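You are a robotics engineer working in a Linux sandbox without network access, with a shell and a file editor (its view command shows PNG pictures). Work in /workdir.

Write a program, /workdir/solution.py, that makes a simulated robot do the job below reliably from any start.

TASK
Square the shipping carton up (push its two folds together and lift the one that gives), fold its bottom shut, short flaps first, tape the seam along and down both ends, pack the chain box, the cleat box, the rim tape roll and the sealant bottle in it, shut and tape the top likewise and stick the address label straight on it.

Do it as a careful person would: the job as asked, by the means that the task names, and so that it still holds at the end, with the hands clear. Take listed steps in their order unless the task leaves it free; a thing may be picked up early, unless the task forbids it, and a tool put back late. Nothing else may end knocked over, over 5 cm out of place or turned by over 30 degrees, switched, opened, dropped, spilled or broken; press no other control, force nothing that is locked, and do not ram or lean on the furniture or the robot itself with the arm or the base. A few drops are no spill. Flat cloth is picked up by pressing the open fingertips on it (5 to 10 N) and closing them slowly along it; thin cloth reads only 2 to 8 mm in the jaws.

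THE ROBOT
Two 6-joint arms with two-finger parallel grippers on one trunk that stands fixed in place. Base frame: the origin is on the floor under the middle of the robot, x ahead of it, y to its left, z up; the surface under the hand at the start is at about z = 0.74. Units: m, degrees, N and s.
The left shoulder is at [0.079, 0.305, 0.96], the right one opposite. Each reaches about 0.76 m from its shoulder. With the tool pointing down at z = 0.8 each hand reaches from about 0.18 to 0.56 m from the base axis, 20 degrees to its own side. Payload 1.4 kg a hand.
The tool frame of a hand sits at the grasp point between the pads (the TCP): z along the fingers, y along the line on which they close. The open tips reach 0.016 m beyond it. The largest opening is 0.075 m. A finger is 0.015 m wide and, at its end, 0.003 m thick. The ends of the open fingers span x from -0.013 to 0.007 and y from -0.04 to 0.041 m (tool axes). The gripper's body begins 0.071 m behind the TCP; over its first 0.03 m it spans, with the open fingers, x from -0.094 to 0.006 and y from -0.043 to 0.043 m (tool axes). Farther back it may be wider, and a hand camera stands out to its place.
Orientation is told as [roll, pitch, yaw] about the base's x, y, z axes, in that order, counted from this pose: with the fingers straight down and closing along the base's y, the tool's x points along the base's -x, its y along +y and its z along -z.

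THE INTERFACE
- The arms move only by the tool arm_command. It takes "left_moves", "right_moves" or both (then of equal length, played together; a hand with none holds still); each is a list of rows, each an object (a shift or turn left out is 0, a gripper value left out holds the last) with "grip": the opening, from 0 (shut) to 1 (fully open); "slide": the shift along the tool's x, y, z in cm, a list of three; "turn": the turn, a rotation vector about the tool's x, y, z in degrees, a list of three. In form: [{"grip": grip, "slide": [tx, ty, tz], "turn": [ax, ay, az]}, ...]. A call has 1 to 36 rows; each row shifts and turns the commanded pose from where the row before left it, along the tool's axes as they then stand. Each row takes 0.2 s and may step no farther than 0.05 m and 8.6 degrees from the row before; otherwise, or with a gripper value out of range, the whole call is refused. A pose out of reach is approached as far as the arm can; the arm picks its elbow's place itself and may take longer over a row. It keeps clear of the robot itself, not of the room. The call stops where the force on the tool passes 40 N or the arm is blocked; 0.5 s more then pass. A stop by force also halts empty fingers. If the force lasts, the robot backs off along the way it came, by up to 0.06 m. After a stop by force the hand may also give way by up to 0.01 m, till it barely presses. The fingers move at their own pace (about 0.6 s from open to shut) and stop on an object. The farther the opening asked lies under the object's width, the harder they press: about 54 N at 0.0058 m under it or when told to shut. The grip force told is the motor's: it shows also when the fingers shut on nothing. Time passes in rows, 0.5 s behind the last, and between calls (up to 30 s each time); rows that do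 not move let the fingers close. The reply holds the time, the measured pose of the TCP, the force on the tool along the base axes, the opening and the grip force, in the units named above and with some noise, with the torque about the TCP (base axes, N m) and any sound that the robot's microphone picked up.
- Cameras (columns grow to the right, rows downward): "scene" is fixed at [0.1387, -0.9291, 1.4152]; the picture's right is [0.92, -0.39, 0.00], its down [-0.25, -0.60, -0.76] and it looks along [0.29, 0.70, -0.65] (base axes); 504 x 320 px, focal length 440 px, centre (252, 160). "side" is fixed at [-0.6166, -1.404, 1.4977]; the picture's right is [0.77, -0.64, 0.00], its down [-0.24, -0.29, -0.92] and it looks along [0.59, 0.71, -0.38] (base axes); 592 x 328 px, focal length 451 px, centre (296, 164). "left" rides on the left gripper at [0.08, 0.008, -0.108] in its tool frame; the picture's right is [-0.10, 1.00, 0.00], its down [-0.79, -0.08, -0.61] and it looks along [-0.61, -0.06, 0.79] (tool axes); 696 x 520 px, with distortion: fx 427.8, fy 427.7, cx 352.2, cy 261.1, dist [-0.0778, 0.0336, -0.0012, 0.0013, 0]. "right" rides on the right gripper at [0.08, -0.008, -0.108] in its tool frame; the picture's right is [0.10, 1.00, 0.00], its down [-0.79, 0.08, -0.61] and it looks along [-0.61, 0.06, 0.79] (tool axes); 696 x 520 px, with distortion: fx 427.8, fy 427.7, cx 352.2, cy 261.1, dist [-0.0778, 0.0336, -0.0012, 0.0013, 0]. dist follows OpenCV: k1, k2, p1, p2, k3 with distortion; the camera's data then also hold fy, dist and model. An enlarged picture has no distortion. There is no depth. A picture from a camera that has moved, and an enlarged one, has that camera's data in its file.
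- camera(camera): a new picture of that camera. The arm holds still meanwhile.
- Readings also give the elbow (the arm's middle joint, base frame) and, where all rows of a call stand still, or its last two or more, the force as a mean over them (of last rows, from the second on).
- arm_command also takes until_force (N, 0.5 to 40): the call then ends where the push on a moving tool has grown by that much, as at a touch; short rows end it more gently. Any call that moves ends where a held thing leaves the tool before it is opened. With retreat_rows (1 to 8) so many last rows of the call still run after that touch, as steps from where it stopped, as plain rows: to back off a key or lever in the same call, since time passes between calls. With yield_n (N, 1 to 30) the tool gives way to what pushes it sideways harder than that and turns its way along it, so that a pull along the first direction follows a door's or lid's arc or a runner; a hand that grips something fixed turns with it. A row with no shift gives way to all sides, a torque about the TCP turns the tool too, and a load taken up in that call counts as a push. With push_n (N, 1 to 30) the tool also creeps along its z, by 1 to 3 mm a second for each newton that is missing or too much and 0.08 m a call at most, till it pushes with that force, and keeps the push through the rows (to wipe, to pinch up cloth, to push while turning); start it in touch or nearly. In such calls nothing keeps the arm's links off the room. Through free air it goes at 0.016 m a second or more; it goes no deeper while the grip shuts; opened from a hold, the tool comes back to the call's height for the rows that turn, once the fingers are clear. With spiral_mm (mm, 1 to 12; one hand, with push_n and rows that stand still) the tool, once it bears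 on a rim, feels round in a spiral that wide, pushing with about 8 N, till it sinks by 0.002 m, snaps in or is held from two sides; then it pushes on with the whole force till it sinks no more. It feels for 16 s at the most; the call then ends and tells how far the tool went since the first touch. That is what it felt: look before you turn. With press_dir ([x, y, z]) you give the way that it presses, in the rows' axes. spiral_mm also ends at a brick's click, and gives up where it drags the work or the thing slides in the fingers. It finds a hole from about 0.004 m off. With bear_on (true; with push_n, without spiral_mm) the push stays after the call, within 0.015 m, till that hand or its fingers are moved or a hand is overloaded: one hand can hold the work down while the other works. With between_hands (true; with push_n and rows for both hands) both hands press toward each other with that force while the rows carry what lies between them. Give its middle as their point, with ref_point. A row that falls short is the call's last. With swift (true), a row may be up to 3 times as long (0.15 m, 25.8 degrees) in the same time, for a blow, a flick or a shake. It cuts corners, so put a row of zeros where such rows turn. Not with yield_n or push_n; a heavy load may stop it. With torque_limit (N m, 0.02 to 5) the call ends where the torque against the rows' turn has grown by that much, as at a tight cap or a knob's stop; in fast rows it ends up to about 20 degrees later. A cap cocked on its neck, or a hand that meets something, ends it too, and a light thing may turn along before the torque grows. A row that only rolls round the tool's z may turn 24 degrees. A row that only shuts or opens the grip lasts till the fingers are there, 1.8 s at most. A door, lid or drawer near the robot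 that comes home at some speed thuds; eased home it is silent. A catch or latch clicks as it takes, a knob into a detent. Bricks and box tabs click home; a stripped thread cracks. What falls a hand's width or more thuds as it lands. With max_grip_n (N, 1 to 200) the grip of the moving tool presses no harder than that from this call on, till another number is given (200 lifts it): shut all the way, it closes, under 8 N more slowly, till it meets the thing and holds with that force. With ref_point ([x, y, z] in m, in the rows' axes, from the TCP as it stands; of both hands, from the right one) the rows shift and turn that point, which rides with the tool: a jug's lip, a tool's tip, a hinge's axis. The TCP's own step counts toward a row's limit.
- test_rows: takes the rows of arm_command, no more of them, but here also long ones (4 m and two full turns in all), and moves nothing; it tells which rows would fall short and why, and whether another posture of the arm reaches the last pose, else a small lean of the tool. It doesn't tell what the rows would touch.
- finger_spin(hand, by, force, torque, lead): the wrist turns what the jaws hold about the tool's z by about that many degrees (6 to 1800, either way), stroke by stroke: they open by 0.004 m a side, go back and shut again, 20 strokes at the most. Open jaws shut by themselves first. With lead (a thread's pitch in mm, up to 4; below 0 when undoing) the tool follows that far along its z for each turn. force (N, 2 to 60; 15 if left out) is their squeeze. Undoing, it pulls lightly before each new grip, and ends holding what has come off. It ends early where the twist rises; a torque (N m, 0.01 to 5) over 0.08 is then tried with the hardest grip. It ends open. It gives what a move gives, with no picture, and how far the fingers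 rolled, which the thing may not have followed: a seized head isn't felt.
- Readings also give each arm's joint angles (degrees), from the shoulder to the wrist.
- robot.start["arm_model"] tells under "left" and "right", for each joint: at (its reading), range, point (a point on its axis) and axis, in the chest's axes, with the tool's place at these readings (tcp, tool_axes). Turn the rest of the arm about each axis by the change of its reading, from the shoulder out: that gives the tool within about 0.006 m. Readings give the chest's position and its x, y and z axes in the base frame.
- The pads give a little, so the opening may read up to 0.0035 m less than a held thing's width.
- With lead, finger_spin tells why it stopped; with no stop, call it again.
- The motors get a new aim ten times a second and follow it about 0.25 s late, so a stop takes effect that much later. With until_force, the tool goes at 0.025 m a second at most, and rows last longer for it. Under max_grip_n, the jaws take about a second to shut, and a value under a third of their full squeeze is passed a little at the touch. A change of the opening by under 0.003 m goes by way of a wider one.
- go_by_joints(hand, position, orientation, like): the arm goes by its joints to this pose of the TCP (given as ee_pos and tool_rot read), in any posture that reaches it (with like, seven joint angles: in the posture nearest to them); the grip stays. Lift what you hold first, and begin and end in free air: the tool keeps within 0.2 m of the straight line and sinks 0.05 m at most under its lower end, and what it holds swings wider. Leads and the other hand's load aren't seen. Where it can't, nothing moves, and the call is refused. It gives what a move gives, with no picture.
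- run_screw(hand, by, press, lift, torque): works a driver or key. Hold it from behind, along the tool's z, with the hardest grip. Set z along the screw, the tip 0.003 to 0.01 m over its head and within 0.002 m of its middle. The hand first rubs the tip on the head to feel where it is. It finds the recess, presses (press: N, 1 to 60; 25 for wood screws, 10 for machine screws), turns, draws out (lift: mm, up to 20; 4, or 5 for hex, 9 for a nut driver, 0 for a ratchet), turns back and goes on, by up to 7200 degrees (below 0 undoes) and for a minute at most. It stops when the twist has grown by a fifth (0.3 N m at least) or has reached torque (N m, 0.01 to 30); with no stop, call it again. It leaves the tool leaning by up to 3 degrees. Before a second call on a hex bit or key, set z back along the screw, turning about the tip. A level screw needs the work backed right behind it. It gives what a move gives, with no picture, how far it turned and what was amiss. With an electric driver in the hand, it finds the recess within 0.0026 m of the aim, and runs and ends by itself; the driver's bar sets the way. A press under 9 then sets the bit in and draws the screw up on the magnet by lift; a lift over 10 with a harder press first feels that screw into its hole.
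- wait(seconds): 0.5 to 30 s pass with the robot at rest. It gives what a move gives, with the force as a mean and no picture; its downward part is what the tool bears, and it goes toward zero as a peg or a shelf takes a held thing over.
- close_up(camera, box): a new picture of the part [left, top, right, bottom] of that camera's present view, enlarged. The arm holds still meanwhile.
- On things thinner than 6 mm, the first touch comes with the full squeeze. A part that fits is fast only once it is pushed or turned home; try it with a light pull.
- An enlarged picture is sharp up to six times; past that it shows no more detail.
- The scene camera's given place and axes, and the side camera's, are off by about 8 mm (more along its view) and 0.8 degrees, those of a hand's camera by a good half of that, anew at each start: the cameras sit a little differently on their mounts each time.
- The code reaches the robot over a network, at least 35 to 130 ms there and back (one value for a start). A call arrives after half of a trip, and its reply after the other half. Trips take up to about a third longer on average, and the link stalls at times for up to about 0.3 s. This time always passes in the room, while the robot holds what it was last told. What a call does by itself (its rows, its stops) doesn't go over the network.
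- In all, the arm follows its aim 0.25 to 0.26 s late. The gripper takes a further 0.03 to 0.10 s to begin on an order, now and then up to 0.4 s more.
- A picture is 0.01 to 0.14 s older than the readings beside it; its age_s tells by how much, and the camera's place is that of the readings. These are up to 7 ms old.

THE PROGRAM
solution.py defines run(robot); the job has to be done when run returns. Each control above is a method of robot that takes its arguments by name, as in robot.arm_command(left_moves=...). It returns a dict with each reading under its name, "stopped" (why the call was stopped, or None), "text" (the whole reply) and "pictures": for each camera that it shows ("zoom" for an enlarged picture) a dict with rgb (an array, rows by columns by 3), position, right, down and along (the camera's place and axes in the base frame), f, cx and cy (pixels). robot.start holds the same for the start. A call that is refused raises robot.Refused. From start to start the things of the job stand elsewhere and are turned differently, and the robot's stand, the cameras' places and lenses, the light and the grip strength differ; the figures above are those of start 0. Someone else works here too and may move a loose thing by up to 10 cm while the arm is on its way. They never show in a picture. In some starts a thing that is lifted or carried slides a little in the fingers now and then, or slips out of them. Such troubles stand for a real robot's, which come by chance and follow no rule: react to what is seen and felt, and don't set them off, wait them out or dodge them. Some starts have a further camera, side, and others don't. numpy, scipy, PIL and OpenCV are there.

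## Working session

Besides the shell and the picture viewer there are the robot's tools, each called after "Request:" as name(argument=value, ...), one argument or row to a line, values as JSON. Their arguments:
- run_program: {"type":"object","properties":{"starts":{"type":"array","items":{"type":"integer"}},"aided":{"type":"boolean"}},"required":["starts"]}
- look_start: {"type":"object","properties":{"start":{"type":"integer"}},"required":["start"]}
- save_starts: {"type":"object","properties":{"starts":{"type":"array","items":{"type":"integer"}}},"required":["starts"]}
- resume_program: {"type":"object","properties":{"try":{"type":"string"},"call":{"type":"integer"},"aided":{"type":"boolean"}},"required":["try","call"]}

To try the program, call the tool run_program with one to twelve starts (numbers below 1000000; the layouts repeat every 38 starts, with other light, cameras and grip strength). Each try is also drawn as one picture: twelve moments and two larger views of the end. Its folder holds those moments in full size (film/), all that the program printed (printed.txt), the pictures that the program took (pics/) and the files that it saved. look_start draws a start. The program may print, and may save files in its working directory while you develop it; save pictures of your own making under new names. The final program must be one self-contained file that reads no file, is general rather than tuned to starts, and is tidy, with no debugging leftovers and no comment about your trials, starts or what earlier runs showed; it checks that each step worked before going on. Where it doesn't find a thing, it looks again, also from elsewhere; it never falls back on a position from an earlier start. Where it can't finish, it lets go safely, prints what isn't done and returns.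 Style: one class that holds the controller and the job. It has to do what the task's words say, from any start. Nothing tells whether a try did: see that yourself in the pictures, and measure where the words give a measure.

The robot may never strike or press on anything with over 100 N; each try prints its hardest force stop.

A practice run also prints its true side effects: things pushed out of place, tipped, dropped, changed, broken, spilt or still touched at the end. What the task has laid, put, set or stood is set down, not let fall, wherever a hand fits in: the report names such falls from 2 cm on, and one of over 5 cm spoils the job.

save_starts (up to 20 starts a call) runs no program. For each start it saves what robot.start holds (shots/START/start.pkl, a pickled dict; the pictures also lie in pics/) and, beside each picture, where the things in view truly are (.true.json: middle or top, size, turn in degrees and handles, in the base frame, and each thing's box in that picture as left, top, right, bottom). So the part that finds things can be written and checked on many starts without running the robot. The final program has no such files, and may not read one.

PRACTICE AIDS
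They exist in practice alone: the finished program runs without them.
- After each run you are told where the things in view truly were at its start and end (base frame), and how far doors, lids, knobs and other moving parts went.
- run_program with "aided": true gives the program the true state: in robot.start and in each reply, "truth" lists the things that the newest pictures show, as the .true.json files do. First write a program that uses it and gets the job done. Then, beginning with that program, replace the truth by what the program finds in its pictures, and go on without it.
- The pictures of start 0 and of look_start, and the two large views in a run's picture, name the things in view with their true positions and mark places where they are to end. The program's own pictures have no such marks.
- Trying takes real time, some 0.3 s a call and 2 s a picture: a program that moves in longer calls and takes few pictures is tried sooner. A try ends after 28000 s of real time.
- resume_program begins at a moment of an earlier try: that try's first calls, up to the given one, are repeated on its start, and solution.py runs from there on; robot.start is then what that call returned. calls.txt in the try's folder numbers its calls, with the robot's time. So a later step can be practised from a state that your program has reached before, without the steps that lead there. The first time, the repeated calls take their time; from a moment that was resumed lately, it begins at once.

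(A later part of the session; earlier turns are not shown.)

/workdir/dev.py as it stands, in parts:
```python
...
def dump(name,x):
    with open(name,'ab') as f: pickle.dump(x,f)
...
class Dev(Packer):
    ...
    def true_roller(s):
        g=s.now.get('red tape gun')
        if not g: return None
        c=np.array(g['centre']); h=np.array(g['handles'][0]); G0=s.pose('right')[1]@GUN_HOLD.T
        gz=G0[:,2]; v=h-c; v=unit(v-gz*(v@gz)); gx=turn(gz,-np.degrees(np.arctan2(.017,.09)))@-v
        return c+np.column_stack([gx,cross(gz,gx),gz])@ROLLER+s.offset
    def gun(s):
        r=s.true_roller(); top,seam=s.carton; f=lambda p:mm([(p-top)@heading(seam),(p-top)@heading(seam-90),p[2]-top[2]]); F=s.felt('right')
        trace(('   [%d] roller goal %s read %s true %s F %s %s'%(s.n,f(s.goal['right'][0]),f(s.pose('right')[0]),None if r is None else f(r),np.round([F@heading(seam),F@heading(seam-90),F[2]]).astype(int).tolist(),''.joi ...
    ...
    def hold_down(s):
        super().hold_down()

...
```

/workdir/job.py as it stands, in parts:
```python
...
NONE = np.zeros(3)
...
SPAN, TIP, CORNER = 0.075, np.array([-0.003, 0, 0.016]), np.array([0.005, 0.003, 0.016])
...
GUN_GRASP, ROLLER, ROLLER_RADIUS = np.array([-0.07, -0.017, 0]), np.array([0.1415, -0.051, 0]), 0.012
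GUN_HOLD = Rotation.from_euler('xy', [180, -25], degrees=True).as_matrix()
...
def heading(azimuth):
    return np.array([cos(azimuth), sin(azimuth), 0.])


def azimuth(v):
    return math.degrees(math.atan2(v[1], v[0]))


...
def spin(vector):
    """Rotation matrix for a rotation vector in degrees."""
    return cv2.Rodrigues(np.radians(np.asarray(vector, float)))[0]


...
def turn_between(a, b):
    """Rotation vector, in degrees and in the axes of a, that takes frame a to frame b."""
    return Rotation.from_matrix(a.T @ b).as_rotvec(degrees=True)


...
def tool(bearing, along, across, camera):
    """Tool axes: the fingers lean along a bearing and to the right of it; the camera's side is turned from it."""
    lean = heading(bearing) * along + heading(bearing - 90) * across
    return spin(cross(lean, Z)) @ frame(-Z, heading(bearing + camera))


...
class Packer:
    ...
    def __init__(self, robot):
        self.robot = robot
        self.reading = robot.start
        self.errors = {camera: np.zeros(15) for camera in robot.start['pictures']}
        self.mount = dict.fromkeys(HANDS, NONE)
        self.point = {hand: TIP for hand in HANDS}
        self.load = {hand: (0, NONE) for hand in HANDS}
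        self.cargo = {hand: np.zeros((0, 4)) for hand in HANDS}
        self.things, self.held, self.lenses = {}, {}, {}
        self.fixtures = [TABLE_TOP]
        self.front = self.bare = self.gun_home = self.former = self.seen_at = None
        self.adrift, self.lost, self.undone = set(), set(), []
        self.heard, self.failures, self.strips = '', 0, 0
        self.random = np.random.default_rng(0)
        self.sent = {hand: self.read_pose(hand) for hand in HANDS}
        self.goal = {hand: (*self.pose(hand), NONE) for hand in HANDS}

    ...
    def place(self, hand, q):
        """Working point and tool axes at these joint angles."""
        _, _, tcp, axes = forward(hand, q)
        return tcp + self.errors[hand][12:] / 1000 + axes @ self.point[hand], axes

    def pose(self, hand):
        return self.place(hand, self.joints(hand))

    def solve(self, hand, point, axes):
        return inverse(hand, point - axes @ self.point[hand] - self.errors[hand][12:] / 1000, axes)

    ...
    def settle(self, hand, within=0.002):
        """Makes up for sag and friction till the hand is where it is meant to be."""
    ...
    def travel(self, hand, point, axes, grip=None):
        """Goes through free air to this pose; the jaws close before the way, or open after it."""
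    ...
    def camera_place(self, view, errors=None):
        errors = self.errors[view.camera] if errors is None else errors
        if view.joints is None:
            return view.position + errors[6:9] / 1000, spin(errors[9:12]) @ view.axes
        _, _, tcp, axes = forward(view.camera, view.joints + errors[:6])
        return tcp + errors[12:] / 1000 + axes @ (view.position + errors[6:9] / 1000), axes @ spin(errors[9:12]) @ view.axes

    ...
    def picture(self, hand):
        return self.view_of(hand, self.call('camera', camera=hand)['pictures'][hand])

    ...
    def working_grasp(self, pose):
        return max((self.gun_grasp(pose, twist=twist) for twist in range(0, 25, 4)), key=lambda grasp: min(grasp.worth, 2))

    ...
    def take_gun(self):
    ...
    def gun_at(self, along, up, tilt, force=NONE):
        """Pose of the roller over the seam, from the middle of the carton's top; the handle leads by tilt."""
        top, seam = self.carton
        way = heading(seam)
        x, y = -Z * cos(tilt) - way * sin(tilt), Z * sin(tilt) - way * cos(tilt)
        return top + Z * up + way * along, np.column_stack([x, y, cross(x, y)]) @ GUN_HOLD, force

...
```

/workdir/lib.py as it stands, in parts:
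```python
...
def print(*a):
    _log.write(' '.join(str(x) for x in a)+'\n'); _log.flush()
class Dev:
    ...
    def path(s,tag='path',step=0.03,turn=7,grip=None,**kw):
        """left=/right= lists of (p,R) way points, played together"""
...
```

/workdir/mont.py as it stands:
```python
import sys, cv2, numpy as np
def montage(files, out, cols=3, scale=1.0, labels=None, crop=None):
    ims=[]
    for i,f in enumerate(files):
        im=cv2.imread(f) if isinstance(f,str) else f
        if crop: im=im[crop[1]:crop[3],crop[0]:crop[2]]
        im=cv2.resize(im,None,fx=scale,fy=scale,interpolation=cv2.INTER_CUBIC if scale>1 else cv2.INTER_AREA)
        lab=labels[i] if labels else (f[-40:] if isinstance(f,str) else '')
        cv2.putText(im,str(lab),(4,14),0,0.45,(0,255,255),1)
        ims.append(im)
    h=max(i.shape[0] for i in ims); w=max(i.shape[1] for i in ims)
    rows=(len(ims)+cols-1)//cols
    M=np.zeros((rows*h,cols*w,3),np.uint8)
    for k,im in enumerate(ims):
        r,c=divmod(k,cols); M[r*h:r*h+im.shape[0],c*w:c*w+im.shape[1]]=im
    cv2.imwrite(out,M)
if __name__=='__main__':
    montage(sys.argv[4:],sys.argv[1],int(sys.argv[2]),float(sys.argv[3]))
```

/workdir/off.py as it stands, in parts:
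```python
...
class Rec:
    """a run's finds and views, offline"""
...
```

```bash
cd /workdir && sed -n '/^SHAPES/,/^$/p' job.py | cut -c1-220; sed -n '/^def gun_/,/^$/p;/^def axes_of/,/^$/p' job.py | cut -c1-220; sed -n '/    def search(self/,/    def search_card/p;/    def sight(self/,/    def find_fingers/p;/    def picture(self/,/    def shows_inside/p' job.py
```

```text
SHAPES = {
    'flat carton': ('brown', tube_shape), 'carton': ('brown', carton_shape), 'sealant bottle': ('green', bottle_shape),
    'fingers': ('black', finger_shape), 'card': ('white', lambda: ([block((0, 0.306), (-0.21, 0.21), (-0.003, 0))], [])),
    'chain box': ('blue', lambda: box_shape('chain box')), 'cleat box': ('red', lambda: box_shape('cleat box')),
    'rim tape roll': ('yellow', lambda: ([drum(0.0275, (-0.0135, 0.0135))], [])),
    'tape gun': ('red', lambda: ([block((-0.151, -0.023), (-0.0275, -0.0075), (-0.014, 0.016)), drum(0.0354, (0.024, 0.026), 0.0364, 0.01)],
                                 [drum(0.055, (-0.025, 0.024), 0.0364, 0.01)])),
    'address label': ('white', lambda: ([LABEL], [block((-0.06, 0.06), (-0.034, 0.084), (-0.075, 0))])),
    'loose label': ('white', lambda: ([LABEL], []))}

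def axes_of(pose):
    """A pose is x, y, z, yaw, pitch and roll, and then whatever else the thing's shape depends on."""
    return spin(Z * pose[3]) @ spin(Y * pose[4]) @ spin(X * pose[5])

    def search(self, name, guess, views, reach, turns):
        """The pose near a guess, shifted within reach and turned, at which the thing's colours match the views best."""
        corners = solids(name, guess)[0]
        size = np.linalg.norm(corners - guess[:3], axis=1).max()
        cell = max(size / 25, 0.003)
        height, half = (corners[:, 2].max() * 2 + corners[:, 2].min()) / 3, int((size * 1.5 + 0.02) / cell)
        steps = np.arange(-half - int(reach / cell), half + int(reach / cell) + 1) * cell
        plane = block(guess[0] + steps, guess[1] + steps, [height]).reshape(len(steps), -1, 3)
        scores, witnesses = np.zeros((len(turns), len(steps) - 2 * half, len(steps) - 2 * half)), 2
        shapes = [solids(name, np.r_[guess[:3], guess[3] + by, guess[4:]]) for by in turns]
        for view in views:
            place = self.camera_place(view)
            spots = pixels(view, place, plane)
            free = sample(view.free, spots) > 200
            seen = (sample(colour_map(view, SHAPES[name][0]), spots) - 0.3) * free
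            witnesses = witnesses + cv2.blur(free.astype(np.float32), (half, half))[half:-half, half:-half]
            for score, (corners, parts) in zip(scores, shapes if free.any() else []):
                rays = corners - place[0]
                shadow = place[0] + rays * (height - place[0][2]) / np.minimum(rays[:, 2:], -0.02)
                image = render((2 * half + 1,) * 2, (shadow - guess[:3])[:, 1::-1] / cell + half, corners, parts, place[0])
                inside = (image == 2).astype(np.float32)
                around = np.maximum(cv2.dilate(inside, np.ones((7, 7))), image == 1) - inside
                weights = inside / max(inside.sum(), 1) - 0.8 * around / max(around.sum(), 1)
                score += cv2.matchTemplate(seen.astype(np.float32), weights.astype(np.float32), cv2.TM_CCORR)
        k, i, j = np.unravel_index((scores / witnesses).argmax(), scores.shape)
        return np.r_[guess[0] + steps[i + half], guess[1] + steps[j + half], guess[2], guess[3] + turns[k], guess[4:]]

    def search_card(self, guess, views, reach):
    def sight(self, name, pose, view, reach, boxes):
        """Finds the thing's outline in a view, within reach (metres) of where this pose would put it and not behind the boxes."""
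        place = self.camera_place(view)
        corners, parts = solids(name, pose)
        spots = pixels(view, place, corners)
        scale = view.focal[0] / np.linalg.norm(pose[:3] - place[0])
        image = render(view.free.shape, spots, corners, parts, place[0])
        pieces = [(0, 1, 0.5)]
        for a, b, _ in (part for part in parts if part[2]):
            hull = a + cv2.convexHull(spots[a:b].astype(np.float32), returnPoints=False)[:, 0]
            for i, j in zip(hull, np.roll(hull, -1)):
                count = int(min(np.linalg.norm(spots[j] - spots[i]) / 7 + 0.7, 60))
                pieces += [(i, j, (k + 0.5) / count) for k in range(count)]
        first, second, share = (np.array(column) for column in zip(*pieces))
        mix = np.zeros((len(share), len(corners)))
        mix[range(len(share)), first], mix[range(len(share)), second] = 1 - share, share
        at, normals = pixels(view, place, mix @ corners), (spots[second] - spots[first]) @ [[0, -1], [1, 0]]
        normals /= np.linalg.norm(normals, axis=1, keepdims=True) + 1e-9
        span = max(reach * scale, 2.5)
        steps = np.arange(-int(2 * span) - 4, int(2 * span) + 5) / 2
        lines = at[:, None] + normals[:, None] * steps[:, None]
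        shown = sample(image, at[:, None] + normals[:, None] * [[-1.5], [2]]) == 2
        free = sample(view.free, lines) > 250
        visible = shown[:, 0] & ~shown[:, 1] & free[:, np.abs(steps) <= 3].all(1)
        if boxes and visible.any():
            visible[visible] = ~hidden(mix[visible] @ corners, place[0], boxes)
        if not visible.any():
            return SimpleNamespace(view=view, at=[], visible=0)
        slope = -gaussian_filter1d(sample(colour_map(view, SHAPES[name][0]), lines), 2, axis=1, order=1, mode='nearest')
        slope *= cv2.erode(free.astype(np.uint8), np.ones((1, 7))) * (np.abs(steps) <= span)
        best = np.clip((slope * np.exp(-0.5 * (steps / span) ** 2)).argmax(1), 2, len(steps) - 3)
        peak = np.take_along_axis(slope, best[:, None] + np.arange(-2, 3), 1).clip(1e-9) ** 2
        found = visible & (peak[:, 2] > 0.035 ** 2)
        at = at + normals * (steps[best] + peak @ np.arange(-2, 3) / peak.sum(1) / 2)[:, None]
        return SimpleNamespace(view=view, place=place, mix=mix[found], at=at[found], normals=normals[found], visible=visible.sum(),
                               noise=max(span / 5, 0.001 * scale, 0.7))

    def adjust(self, fits, cameras=()):
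        """Fits the poses of things, and the models of these cameras, to the outlines seen; notes how sure and how good each fit is."""
        def misses(values):
            *poses, rest = np.split(values, ends)
            errors = dict(zip(cameras, rest.reshape(-1, 15)))
            places = {key: self.camera_place(view, errors[view.camera]) for key, view in views.items() if view.camera in errors}
            shapes = [solids(fit.name, pose)[0] for fit, pose in zip(fits, poses)]
            return [np.concatenate([NONE[:0], *(((pixels(s.view, places.get(id(s.view), s.place), s.mix @ corners) - s.at) * s.normals).sum(1)
                                                / s.noise for s in fit.sights if len(s.at))]) for fit, corners in zip(fits, shapes)]

        views, ends = {id(s.view): s.view for fit in fits for s in fit.sights}, np.cumsum([len(fit.pose) for fit in fits])
        values = np.concatenate([fit.pose for fit in fits] + [self.errors[camera] for camera in cameras])
        usual = np.concatenate([fit.guess for fit in fits] + [np.zeros(15 * len(cameras))])
        spread = np.concatenate([fit.doubt for fit in fits] + [ARM_DOUBT if camera in HANDS else FIXED_DOUBT for camera in cameras])
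        units = np.diag(spread)[spread > 0]
        for lenience in (30, 8, 3, 1.5) if cameras and len(fits) == 1 else (3, 1.5):
            miss = np.concatenate(misses(values))
            slopes = np.array([np.concatenate(misses(values + 0.001 * u)) - miss for u in units]) / 0.001
            weights = 0.25 / (1 + (miss / lenience) ** 2) ** 2
            spreads = np.linalg.inv(slopes * weights @ slopes.T + np.eye(len(units)))
            values = values - spreads @ (slopes @ (weights * miss) + (values - usual)[spread > 0] / spread[spread > 0]) @ units
        self.errors.update(zip(cameras, values[ends[-1]:].reshape(-1, 15)))
        for fit, pose, unsure, miss in zip(fits, np.split(values, ends), np.split(np.diag(units.T @ spreads @ units) ** 0.5, ends), misses(values)):
            fit.pose, fit.unsure, fit.visible = pose, max(unsure[:2]), sum(s.visible for s in fit.sights)
            fit.share = (np.abs(miss) < 3).sum() / max(fit.visible, 12)

    def look_again(self, fit, views, reach):
        boxes = self.obstacles(fit.name) if fit.name != 'fingers' else None
        fit.sights = [self.sight(fit.name, fit.pose, view, reach, boxes) for view in views]

    def refine(self, name, guess, doubt, views, reaches=(0.012, 0.006, 0.004)):
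        fit = SimpleNamespace(name=name, pose=guess, guess=guess, doubt=doubt)
        for reach in reaches:
            self.look_again(fit, views, reach)
            self.adjust([fit])
        return fit

    def find_fingers(self, hand, picture):
    def picture(self, hand):
        return self.view_of(hand, self.call('camera', camera=hand)['pictures'][hand])

    def overviews(self, points):
        """Enlarged pictures of these points from the fixed cameras."""
        views = []
        for camera in sorted(set(self.lenses) - set(HANDS)):
            lens = self.lenses[camera]
            spots, size = pixels(lens, self.camera_place(lens), points), np.array(lens.free.shape[::-1])
            if ((spots > 0) & (spots < size)).all(1).any():
                half = size * np.clip(1.25 * max(np.ptp(spots, axis=0) / size), 0.2, 1) / 2
                middle = np.clip((spots.max(0) + spots.min(0)) / 2, half, size - half)
                box = np.r_[middle - half, middle + half].round().astype(int).tolist()
                views.append(self.view_of(camera, self.call('close_up', camera=camera, box=box)['pictures']['zoom']))
        return views

    def peer(self, hand, points, others=(), but=None):
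        """Pictures these points from a place that is clear of everything and unlike those of the other views."""
        lens, body, other = self.lenses[hand], self.body(hand, SPAN), self.other_arm(hand)
        boxes, screens, middle = self.obstacles(), self.obstacles(but), (points.max(0) + points.min(0)) / 2
        now, taken = self.solve(hand, *self.goal[hand][:2])[0], [view.joints for view in others if view.camera == hand]
        near, options = 0.17 + 0.4 * np.linalg.norm(np.ptp(points, axis=0)), []
        for slant, bearing, roll, tilt, distance in self.random.uniform([0, 0, 0, 8, near], [60, 360, 360, 22, near + 0.15], (1500, 5)):
            ray = heading(bearing) * sin(slant) - Z * cos(slant)
            eye, camera = middle - ray * distance, frame(ray, heading(roll)) @ turn(X, -tilt)
            axes = camera @ lens.axes.T
            pose = eye + axes @ (self.point[hand] - lens.position), axes
            q, margin = self.solve(hand, *pose)
            if margin > 10:
                shown = (sample(lens.free, pixels(lens, (eye, camera), points)[None]) > 0).mean()
                novelty = min([70, *(np.linalg.norm((q - old) * SWAY ** 0.5) for old in taken)])
                options.append((shown + 0.008 * novelty - 0.0015 * np.linalg.norm((q - now) * SWAY), q, pose, eye))
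        best = None, -np.inf
        for worth, q, pose, eye in sorted(options, key=lambda option: -option[0]):
            if worth > best[1] and self.room(hand, q, body, boxes, other) > 0.045:
                worth -= hidden(points + Z * 0.005, eye, screens).mean() + (ball_gap(np.linspace([*middle, 0.03], [*eye, 0], 12), other) < 0)
                best = max(best, (pose, worth), key=lambda option: option[1])
        if best[0] is None:
            return []
        self.travel(hand, *best[0], grip=1)
        return [self.picture(hand)]

    def find(self, name, views, guesses, reach=0.12, swing=180):
        """Looks for a thing in these views, around the guesses at its pose, and notes where it is; tells whether it was found."""
        best = None
        for rank, guess in enumerate(guesses):
            doubt = doubt_of(name, guess)
            if name == 'card':
                searched = self.search_card(guess, views, reach)
            else:
                searched = self.search(name, guess, views, reach, range(-swing, swing + 1, 6) if doubt[3] else [0])
                searched = self.search(name, searched, views, 0.04, range(-6, 7, 3) if doubt[3] else [0])
            for start in [guess, searched] + ([searched + np.r_[NONE, 180, 0, 0]] if name.endswith('box') else []):
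                fit = self.refine(name, start, doubt, views)
                fit.worth = fit.share - (fit.unsure > 0.003) - bool(rank) * (0.1 if name in GOODS else 0.02)
                best = fit if best is None or fit.worth > best.worth else best
            if best.share > 0.85 and name != 'carton':
                break
        if best.share < 0.55 or best.unsure > 0.003:
            return False
        self.things[name] = best.pose
        self.lost.discard(name)
        return True

    def look_for(self, name, guesses=None, swing=180):
        """Finds a thing that may have moved, from more and more places."""
        guesses, views = guesses or (postures(name, self.things[name]) if name in GOODS else [self.things[name]]), []
        points = solids(name, guesses[0])[0]
        points = points[::len(points) // 30 + 1]
        hands = ['right'] if name == 'tape gun' else HANDS if 'carton' in name else [HANDS[bool(guesses[0][1] < -0.1)]]
        for hand in set(HANDS) - set(hands):
            self.rest(hand)
        for attempt in range(4):
            around = points + (points - guesses[0][:3]) * [1, 1, 0] * attempt * 0.04 / np.abs(points - guesses[0][:3]).max()
            for hand in hands:
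                views += self.peer(hand, around, views, name)
            if attempt % 2 == 0:
                views += self.overviews(around)
            if views and self.find(name, views, guesses, 0.12 + 0.1 * attempt, swing):
                return self.things[name]
        raise Trouble(f'the {name} is not to be found')

    def shows_inside(self, name):
```

```bash
cd /workdir && sed -n '/^def tool(/,/^$/p' job.py; sed -n '/    def view_of(self/,/    def search(self/p;/    def glance(self/,/    def map_table/p' job.py; sed -n '/^def colour_map/,/^$/p;/^def drum/,/^$/p' job.py; ./py - <<'EOF'
from job import *
np.set_printoptions(precision=2,suppress=True)
A=tool(135,-40,0,0); print(A.T@np.column_stack([heading(135),heading(45),Z])); print('cam looks',(A@[-.61,-.06,.79])@np.column_stack([heading(135),heading(45),Z]))
EOF
for r in runs/06[678]_start* runs/070_start*; do grep -h 'roller' $r/trace.txt 2>/dev/null | tr -d '[]' | awk -v r=$r '$4>-40 && $4<0 && $6>5 && $12!="None" {printf "%s:%d/%d ", substr(r,6), $13-$9, $14-$10}'; done
```

```text
def tool(bearing, along, across, camera):
    """Tool axes: the fingers lean along a bearing and to the right of it; the camera's side is turned from it."""
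    lean = heading(bearing) * along + heading(bearing - 90) * across
    return spin(cross(lean, Z)) @ frame(-Z, heading(bearing + camera))

    def view_of(self, camera, picture):
        """A picture made ready for measuring: its lens, its place, what the robot hides in it and its colours."""
        view = SimpleNamespace(
            camera=camera, rgb=picture['rgb'], position=np.array(picture['position']), joints=None,
            axes=Rotation.from_matrix(np.column_stack([picture[k] for k in ('right', 'down', 'along')])).as_matrix(),
            focal=np.array([picture['f'], picture.get('fy', picture['f'])]), centre=np.array([picture['cx'], picture['cy']]) - 0.5,
            distortion=picture.get('dist', [0] * 4)[:4], free=np.full(picture['rgb'].shape[:2], 255, np.uint8))
        if camera in HANDS:
            tcp, axes = self.read_pose(camera)
            view.position, view.axes = (view.position - tcp) @ axes + self.mount[camera], axes.T @ view.axes
            for part in finger_shape(self.opening(camera))[0]:
                paint(view.free, pixels(view, (view.position, view.axes), part), 0)
            view.joints, view.free = inverse(camera, tcp, axes)[0], cv2.erode(view.free, np.ones((9, 9)))
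            view.free[round(len(view.free) * 0.77):] = 0
        place = self.camera_place(view)
        rim = np.array([place[1] @ heading(a) for a in range(0, 360, 45)])
        for hand in set(HANDS) - {camera}:
            q = self.joints(hand)
            balls = self.balls(hand, q, hand_balls(self.opening(hand)))
            for group in *np.split(balls, [15, 30, 42, 46, 51, 53]), *np.split(pillar(hand, q)[[0, 1, 1, -1]], 2):
                group = group[(group[:, :3] - place[0]) @ place[1][:, 2] > 0.02]
                if len(group):
                    paint(view.free, pixels(view, place, (group[:, None, :3] + (group[:, 3, None, None] + 0.008) * rim).reshape(-1, 3)), 0)
        logs = np.log(cv2.GaussianBlur(view.rgb.astype(np.float32), (0, 0), 0.7) + 5)
        tint = np.array([logs[..., 0] - logs[..., 1], logs[..., 2] - logs[..., 1]])
        grey = (np.hypot(*tint) < 0.27) & (view.free > 0) & (logs[..., 1] > 3.7) & (logs.max(2) < 5.5)
        view.tint = (tint - np.median(tint[:, grey], axis=1)[:, None, None] if grey.any() else tint).astype(np.float16)
        spots = pixels(view, place, block(np.arange(0.32, 0.58, 0.005), np.arange(-0.6, 0.5, 0.005), [TABLE]))[None]
        table = sample(view.rgb, spots)[sample(grey.astype(np.uint8), spots) > 0]
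        view.brightness = float(np.median(table if len(table) > 50 else view.rgb))
        return view

    def search(self, name, guess, views, reach, turns):
    def glance(self, name, hand):
        """Finds a thing once more from where the hand is about to take it, and gives that as a turn and a shift of the hand."""
        before = self.things[name]
        fit = self.refine(name, before, doubt_of(name, before) / 4, [self.picture(hand)])
        if fit.share < 0.5 and fit.visible > 15:
            raise Trouble(f'the {name} is not where it was')
        after = self.things[name] = fit.pose
        turned = turn(Z, after[3] - before[3])
        return lambda point, axes: (np.r_[after[:2], before[2]] + turned @ (point - before[:3]), turned @ axes)

    def check_unmoved(self, name):
        """Makes sure that the carton is still there, now that the hands have come."""
        pose = self.things[name]
        fit = self.refine(name, pose, doubt_of(name, pose) / 3, [self.picture(hand) for hand in HANDS] + self.overviews(solids(name, pose)[0]))
        if fit.share < 0.4 or np.linalg.norm(fit.pose[:2] - pose[:2]) > 0.008:
            raise Trouble(f'the {name} is not where it was')

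    def map_table(self, views):
def drum(radius, z, x=0., y=0.):
    return np.array([[x + radius * cos(a), y + radius * sin(a), end] for end in z for a in range(0, 360, 20)])

def colour_map(view, colour):
    """From 0 to 1, how much each pixel has this colour."""
    if colour == 'black':
        return np.clip(1.3 - 1.3 * view.rgb.mean(2, dtype=np.float32) / view.brightness, 0, 1)
    if colour == 'white':
        return np.clip(0.5 + np.log(view.rgb.mean(2, dtype=np.float32) / view.brightness + 0.01), 0, 1)
    hue, leeway, half = COLOURS[colour]
    red, blue = view.tint.astype(np.float32)
    along, aside = red * float(cos(hue)) + blue * float(sin(hue)), blue * float(cos(hue)) - red * float(sin(hue))
    return np.clip(along / (2 * half), 0, 1) * np.clip(3 - 2.5 * np.abs(aside) / (np.abs(along) * float(np.radians(leeway)) + 0.03), 0, 1)

[[ 0.77  0.   -0.64]
 [-0.    1.    0.  ]
 [-0.64  0.   -0.77]]
cam looks [-0.98 -0.06 -0.21]
068_start16:-5/-2 068_start23:-6/-7 068_start23:-5/-8 068_start24:-2/-1 068_start24:-2/-1 068_start24:0/-2 068_start31:-1/-1 068_start31:-7/-1 068_start31:-5/-1 068_start4:-6/2 068_start4:-4/2 068_start4:-5/3 070_start14:-2/-7 070_start14:-2/-4 070_start14:-1/-2 070_start16:-13/-5 070_start23:3/-2 070_start23:-5/-3 070_start37:-6/-2 070_start37:-7/-1 070_start37:-5/-2 070_start4:-10/0 070_start4:-5/-1 070_start4:-9/1 070_start4:17/4 
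```

```bash
cd /workdir && cat > solution.py <<'EOF'
import sys; sys.path.insert(0,'/workdir')
from dev import *
class T(Dev):
    def lay_strip(s):
        s.take_gun(); s.hold_down()
        for k,p in enumerate(((-.135,.04,15),(-.10,.03,15))):
            s.travel('right',*s.gun_at(*p)[:2]); s.settle('right'); s.gun()
            v=s.picture('left'); cv2.imwrite(f'g{k}.png',v.rgb[...,::-1])
            pickle.dump((v,s.true_roller(),s.pose('right'),s.carton,s.camera_place(v)),open(f'g{k}.pkl','wb'))
        raise SystemExit
def run(robot):
    T(robot,resume=('070_start15',6),last=6,tries=1).run()
EOF
```

```text
(no output)
```

Request:
resume_program(
  try="070_start15",
  call=272,
  aided=true,
)

```text
start 15: the program crashed; ended at 578 s after 0 calls; force stops 0; side effects: none; picture: runs/071_start15/film.png
truly, at the start (base frame, m): shipping carton middle [0.473, -0.178, 0.742], turned -61.0 degrees; chain box middle [0.462, 0.095, 0.754], turned 161.0 degrees; shipping carton inside top [0.432, -0.201, 0.818], turned -61.0 degrees; cleat box middle [0.535, 0.202, 0.753], turned 124.0 degrees; rim tape roll middle [0.592, 0.025, 0.753], turned -159.0 degrees; sealant bottle middle [0.426, 0.014, 0.777], turned -99.0 degrees; address label middle [0.69, 0.113, 0.815], turned -87.0 degrees; shipping carton left bottom flap middle [0.382, -0.194, 0.748], turned to 0.0 degrees (shut 90.0, open 0.0); shipping carton front bottom flap middle [0.394, -0.223, 0.742], turned to 0.0 degrees (shut 90.0, open 0.0); shipping carton left wall middle [0.459, -0.152, 0.748], turned to 2.0 degrees (shut 90.0, open 0.0); pad pin middle [0.515, 0.349, 0.766], turned 14.0 degrees; shipping carton left top flap middle [0.535, -0.109, 0.748], turned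 to 0.0 degrees (shut 90.0, open 0.0); shipping carton back bottom flap middle [0.467, -0.353, 0.751], turned to 0.0 degrees (shut 90.0, open 0.0); shipping carton front top flap middle [0.553, -0.133, 0.742], turned to 0.0 degrees (shut 90.0, open 0.0); pin board middle [0.55, 0.345, 0.754], turned -90.0 degrees; transport wedge middle [0.585, 0.344, 0.779], turned -90.0 degrees
truly, at the end (base frame, m): shipping carton middle [0.361, -0.197, 0.869], turned -43.0 degrees; chain box middle [0.448, 0.119, 0.754], turned -180.0 degrees; shipping carton inside top [0.414, -0.141, 0.916], turned -43.0 degrees; cleat box middle [0.535, 0.202, 0.753], turned 124.0 degrees; rim tape roll middle [0.592, 0.025, 0.753], turned -159.0 degrees; sealant bottle middle [0.386, 0.201, 0.777], turned -70.0 degrees; address label middle [0.69, 0.113, 0.815], turned -87.0 degrees; shipping carton back bottom flap middle [0.45, -0.111, 0.945], turned to 53.0 degrees (shut 90.0, open 0.0); shipping carton left bottom flap middle [0.365, -0.097, 0.916], turned to 93.6 degrees (shut 90.0, open 0.0); shipping carton left wall middle [0.338, -0.07, 0.869], turned to 87.4 degrees (shut 90.0, open 0.0); shipping carton back wall middle [0.471, -0.089, 0.869], turned to 92.6 degrees (shut 90.0, open 0.0); shipping carton front bottom flap middle [0.382, -0.174, 0.945], turned to 53.0 degrees (shut 90.0, open 0.0); shipping carton right bottom flap middle [0.467, -0.189, 0.917], turned to 91.9 degrees (shut 90.0, open 0.0); shipping carton left top flap middle [0.338, -0.07, 0.782], turned to 0.0 degrees (shut 90.0, open 0.0); shipping carton back top flap middle [0.471, -0.089, 0.778], turned to 0.6 degrees (shut 90.0, open 0.0); shipping carton right wall middle [0.494, -0.216, 0.869], turned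 to 87.4 degrees (shut 90.0, open 0.0)
truly, parts that move: shipping carton left bottom flap turns from 90 (shut) to 0 (open) degrees: 0 at the start, 0 to 154.7 on the way, 93.6 at the end; shipping carton front bottom flap turns from 90 (shut) to 0 (open) degrees: 0 at the start, 0 to 90.4 on the way, 53 at the end; shipping carton left wall turns from 90 (shut) to 0 (open) degrees: 2 at the start, 2 to 135 on the way, 87.4 at the end; shipping carton left top flap turns from 90 (shut) to 0 (open) degrees: 0 at the start, 0 to 0 on the way, 0 at the end; shipping carton back bottom flap turns from 90 (shut) to 0 (open) degrees: 0 at the start, -24.5 to 90.4 on the way, 53 at the end; shipping carton front top flap turns from 90 (shut) to 0 (open) degrees: 0 at the start, -0.2 to 2.4 on the way, 0.3 at the end; shipping carton back wall turns from 90 (shut) to 0 (open) degrees: 178 at the start, 45 to 178 on the way, 92.6 at the end; shipping carton right bottom flap turns from 90 (shut) to 0 (open) degrees: -0 at the start, -0 to 152.1 on the way, 91.9 at the end
Traceback (most recent call last):
  File "solution.py", line 12, in run
    T(robot,resume=('070_start15',6),last=6,tries=1).run()
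    ~^^^^^^^^^^^^^^^^^^^^^^^^^^^^^^^^^^^^^^^^^^^^^^^
  File "/workdir/dev.py", line 26, in __init__
    super().__init__(robot)
    ~~~~~~~~~~~~~~~~^^^^^^^
  File "/workdir/job.py", line 423, in __init__
    self.goal = {hand: (*self.pose(hand), NONE) for hand in HANDS}
                         ~~~~~~~~~^^^^^^
  File "/workdir/job.py", line 454, in pose
    return self.place(hand, self.joints(hand))
                            ~~~~~~~~~~~^^^^^^
  File "/workdir/job.py", line 446, in joints
    return q + self.errors[hand][:6] - FLEX * wrap(inverse(hand, *self.sent[hand])[0] - q)
               ~~~~~~~~~~~^^^^^^
KeyError: 'left'
```

```bash
cd /workdir && sed -i "s/self.errors = {camera: np.zeros(15) for camera in robot.start\['pictures'\]}/self.errors = {camera: np.zeros(15) for camera in (*HANDS, *robot.start['pictures'])}/" job.py && grep -n "self.errors = " job.py
```

```text
411:        self.errors = {camera: np.zeros(15) for camera in (*HANDS, *robot.start['pictures'])}
```

Request:
resume_program(
  try="070_start15",
  call=272,
  aided=true,
)

```text
start 15: the program ran to its end; ended at 645 s after 30 calls; force stops 0; side effects: carton back bottom is still touched; carton front bottom is still touched; pk gun is still touched; picture: runs/072_start15/film.png
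truly, at the start (base frame, m): shipping carton middle [0.473, -0.178, 0.742], turned -61.0 degrees; chain box middle [0.462, 0.095, 0.754], turned 161.0 degrees; shipping carton inside top [0.432, -0.201, 0.818], turned -61.0 degrees; cleat box middle [0.535, 0.202, 0.753], turned 124.0 degrees; rim tape roll middle [0.592, 0.025, 0.753], turned -159.0 degrees; sealant bottle middle [0.426, 0.014, 0.777], turned -99.0 degrees; address label middle [0.69, 0.113, 0.815], turned -87.0 degrees; shipping carton left bottom flap middle [0.382, -0.194, 0.748], turned to 0.0 degrees (shut 90.0, open 0.0); shipping carton front bottom flap middle [0.394, -0.223, 0.742], turned to 0.0 degrees (shut 90.0, open 0.0); shipping carton left wall middle [0.459, -0.152, 0.748], turned to 2.0 degrees (shut 90.0, open 0.0); pad pin middle [0.515, 0.349, 0.766], turned 14.0 degrees; shipping carton left top flap middle [0.535, -0.109, 0.748], turned to 0.0 degrees (shut 90.0, open 0.0); shipping carton back bottom flap middle [0.467, -0.353, 0.751], turned to 0.0 degrees (shut 90.0, open 0.0); shipping carton front top flap middle [0.553, -0.133, 0.742], turned to 0.0 degrees (shut 90.0, open 0.0); pin board middle [0.55, 0.345, 0.754], turned -90.0 degrees; transport wedge middle [0.585, 0.344, 0.779], turned -90.0 degrees
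truly, at the end (base frame, m): shipping carton middle [0.357, -0.195, 0.869], turned -43.0 degrees; shipping carton inside top [0.407, -0.139, 0.918], turned -43.0 degrees; cleat box middle [0.535, 0.202, 0.753], turned 124.0 degrees; rim tape roll middle [0.592, 0.025, 0.753], turned -159.0 degrees; sealant bottle middle [0.386, 0.201, 0.777], turned -70.0 degrees; address label middle [0.69, 0.113, 0.815], turned -87.0 degrees; shipping carton left bottom flap middle [0.358, -0.095, 0.915], turned to 93.6 degrees (shut 90.0, open 0.0); shipping carton left wall middle [0.333, -0.069, 0.867], turned to 87.4 degrees (shut 90.0, open 0.0); shipping carton front bottom flap middle [0.381, -0.167, 0.923], turned to 90.4 degrees (shut 90.0, open 0.0); shipping carton back bottom flap middle [0.438, -0.115, 0.924], turned to 90.4 degrees (shut 90.0, open 0.0); red tape gun middle [0.497, -0.225, 1.1], turned -40.0 degrees; shipping carton back wall middle [0.466, -0.087, 0.872], turned to 92.6 degrees (shut 90.0, open 0.0); shipping carton right bottom flap middle [0.461, -0.186, 0.921], turned to 91.9 degrees (shut 90.0, open 0.0); shipping carton front top flap middle [0.36, -0.196, 0.778], turned to 0.3 degrees (shut 90.0, open 0.0); shipping carton right wall middle [0.49, -0.214, 0.874], turned to 87.4 degrees (shut 90.0, open 0.0); shipping carton right top flap middle [0.493, -0.215, 0.787], turned to -0.0 degrees (shut 90.0, open 0.0)
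truly, parts that move: shipping carton left bottom flap turns from 90 (shut) to 0 (open) degrees: 0 at the start, 0 to 93.6 on the way, 93.6 at the end; shipping carton front bottom flap turns from 90 (shut) to 0 (open) degrees: 0 at the start, 0 to 90.4 on the way, 90.4 at the end; shipping carton left wall turns from 90 (shut) to 0 (open) degrees: 2 at the start, 2 to 87.4 on the way, 87.4 at the end; shipping carton left top flap turns from 90 (shut) to 0 (open) degrees: 0 at the start, 0 to 0 on the way, 0 at the end; shipping carton back bottom flap turns from 90 (shut) to 0 (open) degrees: 0 at the start, 0 to 90.4 on the way, 90.4 at the end; shipping carton front top flap turns from 90 (shut) to 0 (open) degrees: 0 at the start, 0 to 0.4 on the way, 0.3 at the end; shipping carton back wall turns from 90 (shut) to 0 (open) degrees: 92.6 at the start, 92.6 to 92.6 on the way, 92.6 at the end; shipping carton right bottom flap turns from 90 (shut) to 0 (open) degrees: 91.9 at the start, 91.9 to 91.9 on the way, 91.9 at the end
```

```bash
cd /workdir && d=runs/072_start15; grep -E 'roller|hold_down' $d/trace.txt | cut -c1-120; python3 mont.py tmp/m.png 2 0.9 $d/g0.png $d/g1.png
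```

```text
   [293] hold_down:1541 |l [364 -102 1005] e[0 -1 6] a0 F[1 -1 -1] w52 l94 r92 b53 f53
   [294] hold_down:1542 |l [360 -101 936] e[-5 0 7] a1 F[2 -2 -17] w52 l94 r92 b90 f90
   [295] roller goal [-135 0 40] read [-136 5 40] true [-136 -5 39] F [0 -1 0] 
   [296] roller goal [-135 0 40] read [-134 -2 37] true [-132 -11 36] F [0 -1 1] 
   [297] roller goal [-135 0 40] read [-137 0 42] true [-134 -9 42] F [0 -1 1] 
   [298] roller goal [-135 0 40] read [-135 0 44] true [-135 -9 43] F [0 0 0] 
   [298] roller goal [-135 0 40] read [-135 0 44] true [-135 -9 43] F [0 0 0] 
   [300] roller goal [-100 0 30] read [-101 3 30] true [-101 -6 29] F [0 0 1] 
   [301] roller goal [-100 0 30] read [-101 1 30] true [-101 -8 29] F [0 -1 1] 
   [301] roller goal [-100 0 30] read [-101 1 30] true [-101 -8 29] F [0 -1 1] 
```

View /workdir/tmp/m.png

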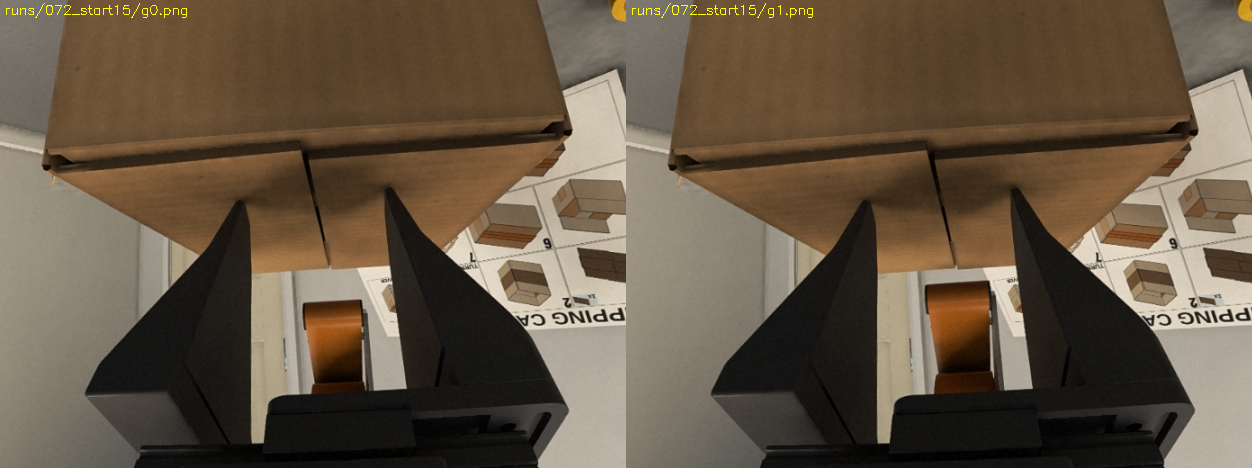

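```bash
cd /workdir
cat > tmp/sw.py <<'EOF'
from off import *
np.set_printoptions(precision=2,suppress=True,linewidth=160)
R=Rec('070_start15'); P=R.P; P.__dict__.update(pickle.load(open('runs/070_start15/state6.pkl','rb')))
g=P.working_grasp(P.gun_home); P.point['right']=TIP
q0=P.solve('right',g.pose[0]+Z*.07,g.pose[1])[0]
P.point['right']=(ROLLER-GUN_GRASP)@GUN_HOLD
q1=P.solve('right',*P.gun_at(-.105,.035,15)[:2])[0]; q2=P.solve('right',*P.gun_at(-.14,-.045,15)[:2])[0]
print(q0,q1,q2)
P.point['right']=NONE
def show(q,m=0):
    p,A=P.place('right',q); G=A@GUN_HOLD.T; c=p-G@GUN_GRASP
    print(q.round(),'m%.0f'%m,'grasp',p,'r%.2f'%np.hypot(*(p[:2]-[.06,-.3])),'mid',c,'gx %.0f/%.0f'%(azimuth(G[:,0]),np.degrees(np.arcsin(G[2,0]))),'gz.z %.2f'%G[2,2])
for a in np.linspace(0,1,6): show(q0+(q1-q0)*a)
(p0,A0),(p1,A1)=P.place('right',q0),P.place('right',q1)
for a in np.linspace(0,1,6): show(*P.solve('right',p0+(p1-p0)*a,A0@spin(turn_between(A0,A1)*a)))
EOF
./py tmp/sw.py; grep -A1 "TROUBLE" runs/070_start4/log.txt | grep ' at ' | cut -c1-130; grep -n "squeeze=" job.py | cut -c1-200; sed -n '/== 14/,$p' runs/070_start4/log.txt | grep 'tape gun' | cut -c1-100
```

```text
[-45.88  56.84  62.16  52.78  66.31 109.78] [  3.4   -0.85  85.74  34.4   56.53 -33.67] [ -0.79   1.91 101.11  17.77  52.9  -36.23]
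[-46.  57.  62.  53.  66. 110.] m0 grasp [ 0.49 -0.61  0.84] r0.53 mid [ 0.54 -0.56  0.84] gx 26/0 gz.z 1.00
[-36.  45.  67.  49.  64.  81.] m0 grasp [ 0.53 -0.51  0.92] r0.51 mid [ 0.55 -0.44  0.91] gx 62/-2 gz.z 0.92
[-26.  34.  72.  45.  62.  52.] m0 grasp [ 0.54 -0.42  0.99] r0.49 mid [ 0.52 -0.36  0.95] gx 93/-18 gz.z 0.71
[-16.  22.  76.  42.  60.  24.] m0 grasp [ 0.53 -0.34  1.05] r0.47 mid [ 0.5  -0.31  0.99] gx 118/-42 gz.z 0.42
[-6. 11. 81. 38. 58. -5.] m0 grasp [ 0.51 -0.27  1.11] r0.45 mid [ 0.49 -0.27  1.03] gx 144/-72 gz.z 0.16
[  3.  -1.  86.  34.  57. -34.] m0 grasp [ 0.47 -0.2   1.17] r0.42 mid [ 0.5  -0.23  1.11] gx -43/-75 gz.z 0.00
[-46.  57.  62.  53.  66. 110.] m8 grasp [ 0.49 -0.61  0.84] r0.53 mid [ 0.54 -0.56  0.84] gx 26/0 gz.z 1.00
[-39.  43.  72.  65.  61. 141.] m-23 grasp [ 0.48 -0.53  0.91] r0.48 mid [ 0.55 -0.5   0.9 ] gx 6/-5 gz.z 0.93
[-32.  31.  77.  73.  51. 176.] m-58 grasp [ 0.48 -0.44  0.97] r0.45 mid [ 0.55 -0.45  0.96] gx -12/-17 gz.z 0.72
[ -23.   18.   83.   68.   41. -141.] m-23 grasp [ 0.48 -0.36  1.04] r0.42 mid [ 0.54 -0.38  1.01] gx -27/-34 gz.z 0.45
[-11.   5.  89.  48.  41. -84.] m34 grasp [ 0.48 -0.28  1.1 ] r0.42 mid [ 0.52 -0.31  1.06] gx -38/-54 gz.z 0.18
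[  3.  -1.  86.  34.  57. -34.] m54 grasp [ 0.47 -0.2   1.17] r0.42 mid [ 0.5  -0.23  1.11] gx -43/-75 gz.z 0.00
   [606] at |l [434 117 828] e[0 0 0] a0 F[0 0 0] |r [48 -580 981] e[0 0 0] a0 F[0 0 0] w75
   [642] at |l [422 58 780] e[0 0 0] a0 F[-1 0 0] |r [50 -581 978] e[0 0 0] a0 F[0 0 -1] w75
   [925] at |l [358 -110 860] e[1 0 6] a1 F[1 -1 -16] w53 |r [424 -176 857] e[4 -9 -1] a2 F[0 1 -7] w22
   [978] at |l [363 -119 869] e[0 0 0] a0 F[0 0 -2] w53 |r [530 -357 847] e[0 0 0] a0 F[0 0 0]
   [1007] at |l [49 580 978] e[-1 0 -2] a0 F[0 0 1] w75 |r [427 -554 906] e[0 3 -2] a1 F[0 0 1] w75
1405:                               play=0.009, squeeze=25, cargo=np.c_[TIP + (balls[:, :3] - at) @ axes, balls[:, 3]],
1497:                               play=0.04, squeeze=200, cargo=np.c_[(GUN_BALLS[:, :3] - GUN_GRASP) @ hold, GUN_BALLS[:, 3]],
   [901] found tape gun 3v 0.98/222 u0.5 [458 -688 772] 12  err [-4 -1 3] -0.4
   take right tape gun [397, -718, 753] open 75 worth 8.3
   [903] glance tape gun 1v 1.00/98 u0.6 [459 -688 772] 12  err [-3 -1 3] -0.3
   put right tape gun [388, -709, 753]
   [951] found tape gun 3v 0.96/234 u0.4 [467 -697 771] 10  err [-1 0 2] -1.1
   [963] found tape gun 3v 0.98/226 u0.4 [464 -698 772] 10  err [-4 -1 3] -1.3
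   take right tape gun [402, -726, 753] open 75 worth 6.0
   [965] glance tape gun 1v 1.00/98 u0.6 [465 -698 772] 10  err [-3 -1 3] -1.0
   [995] found tape gun 3v 0.95/270 u0.7 [603 -506 772] 99  err [-3 -3 3] -0.1
   [1007] found tape gun 3v 0.98/308 u0.5 [604 -506 771] 98  err [-2 -3 2] -1.3
   take right tape gun [632, -584, 757] open 75 worth -112.4
```

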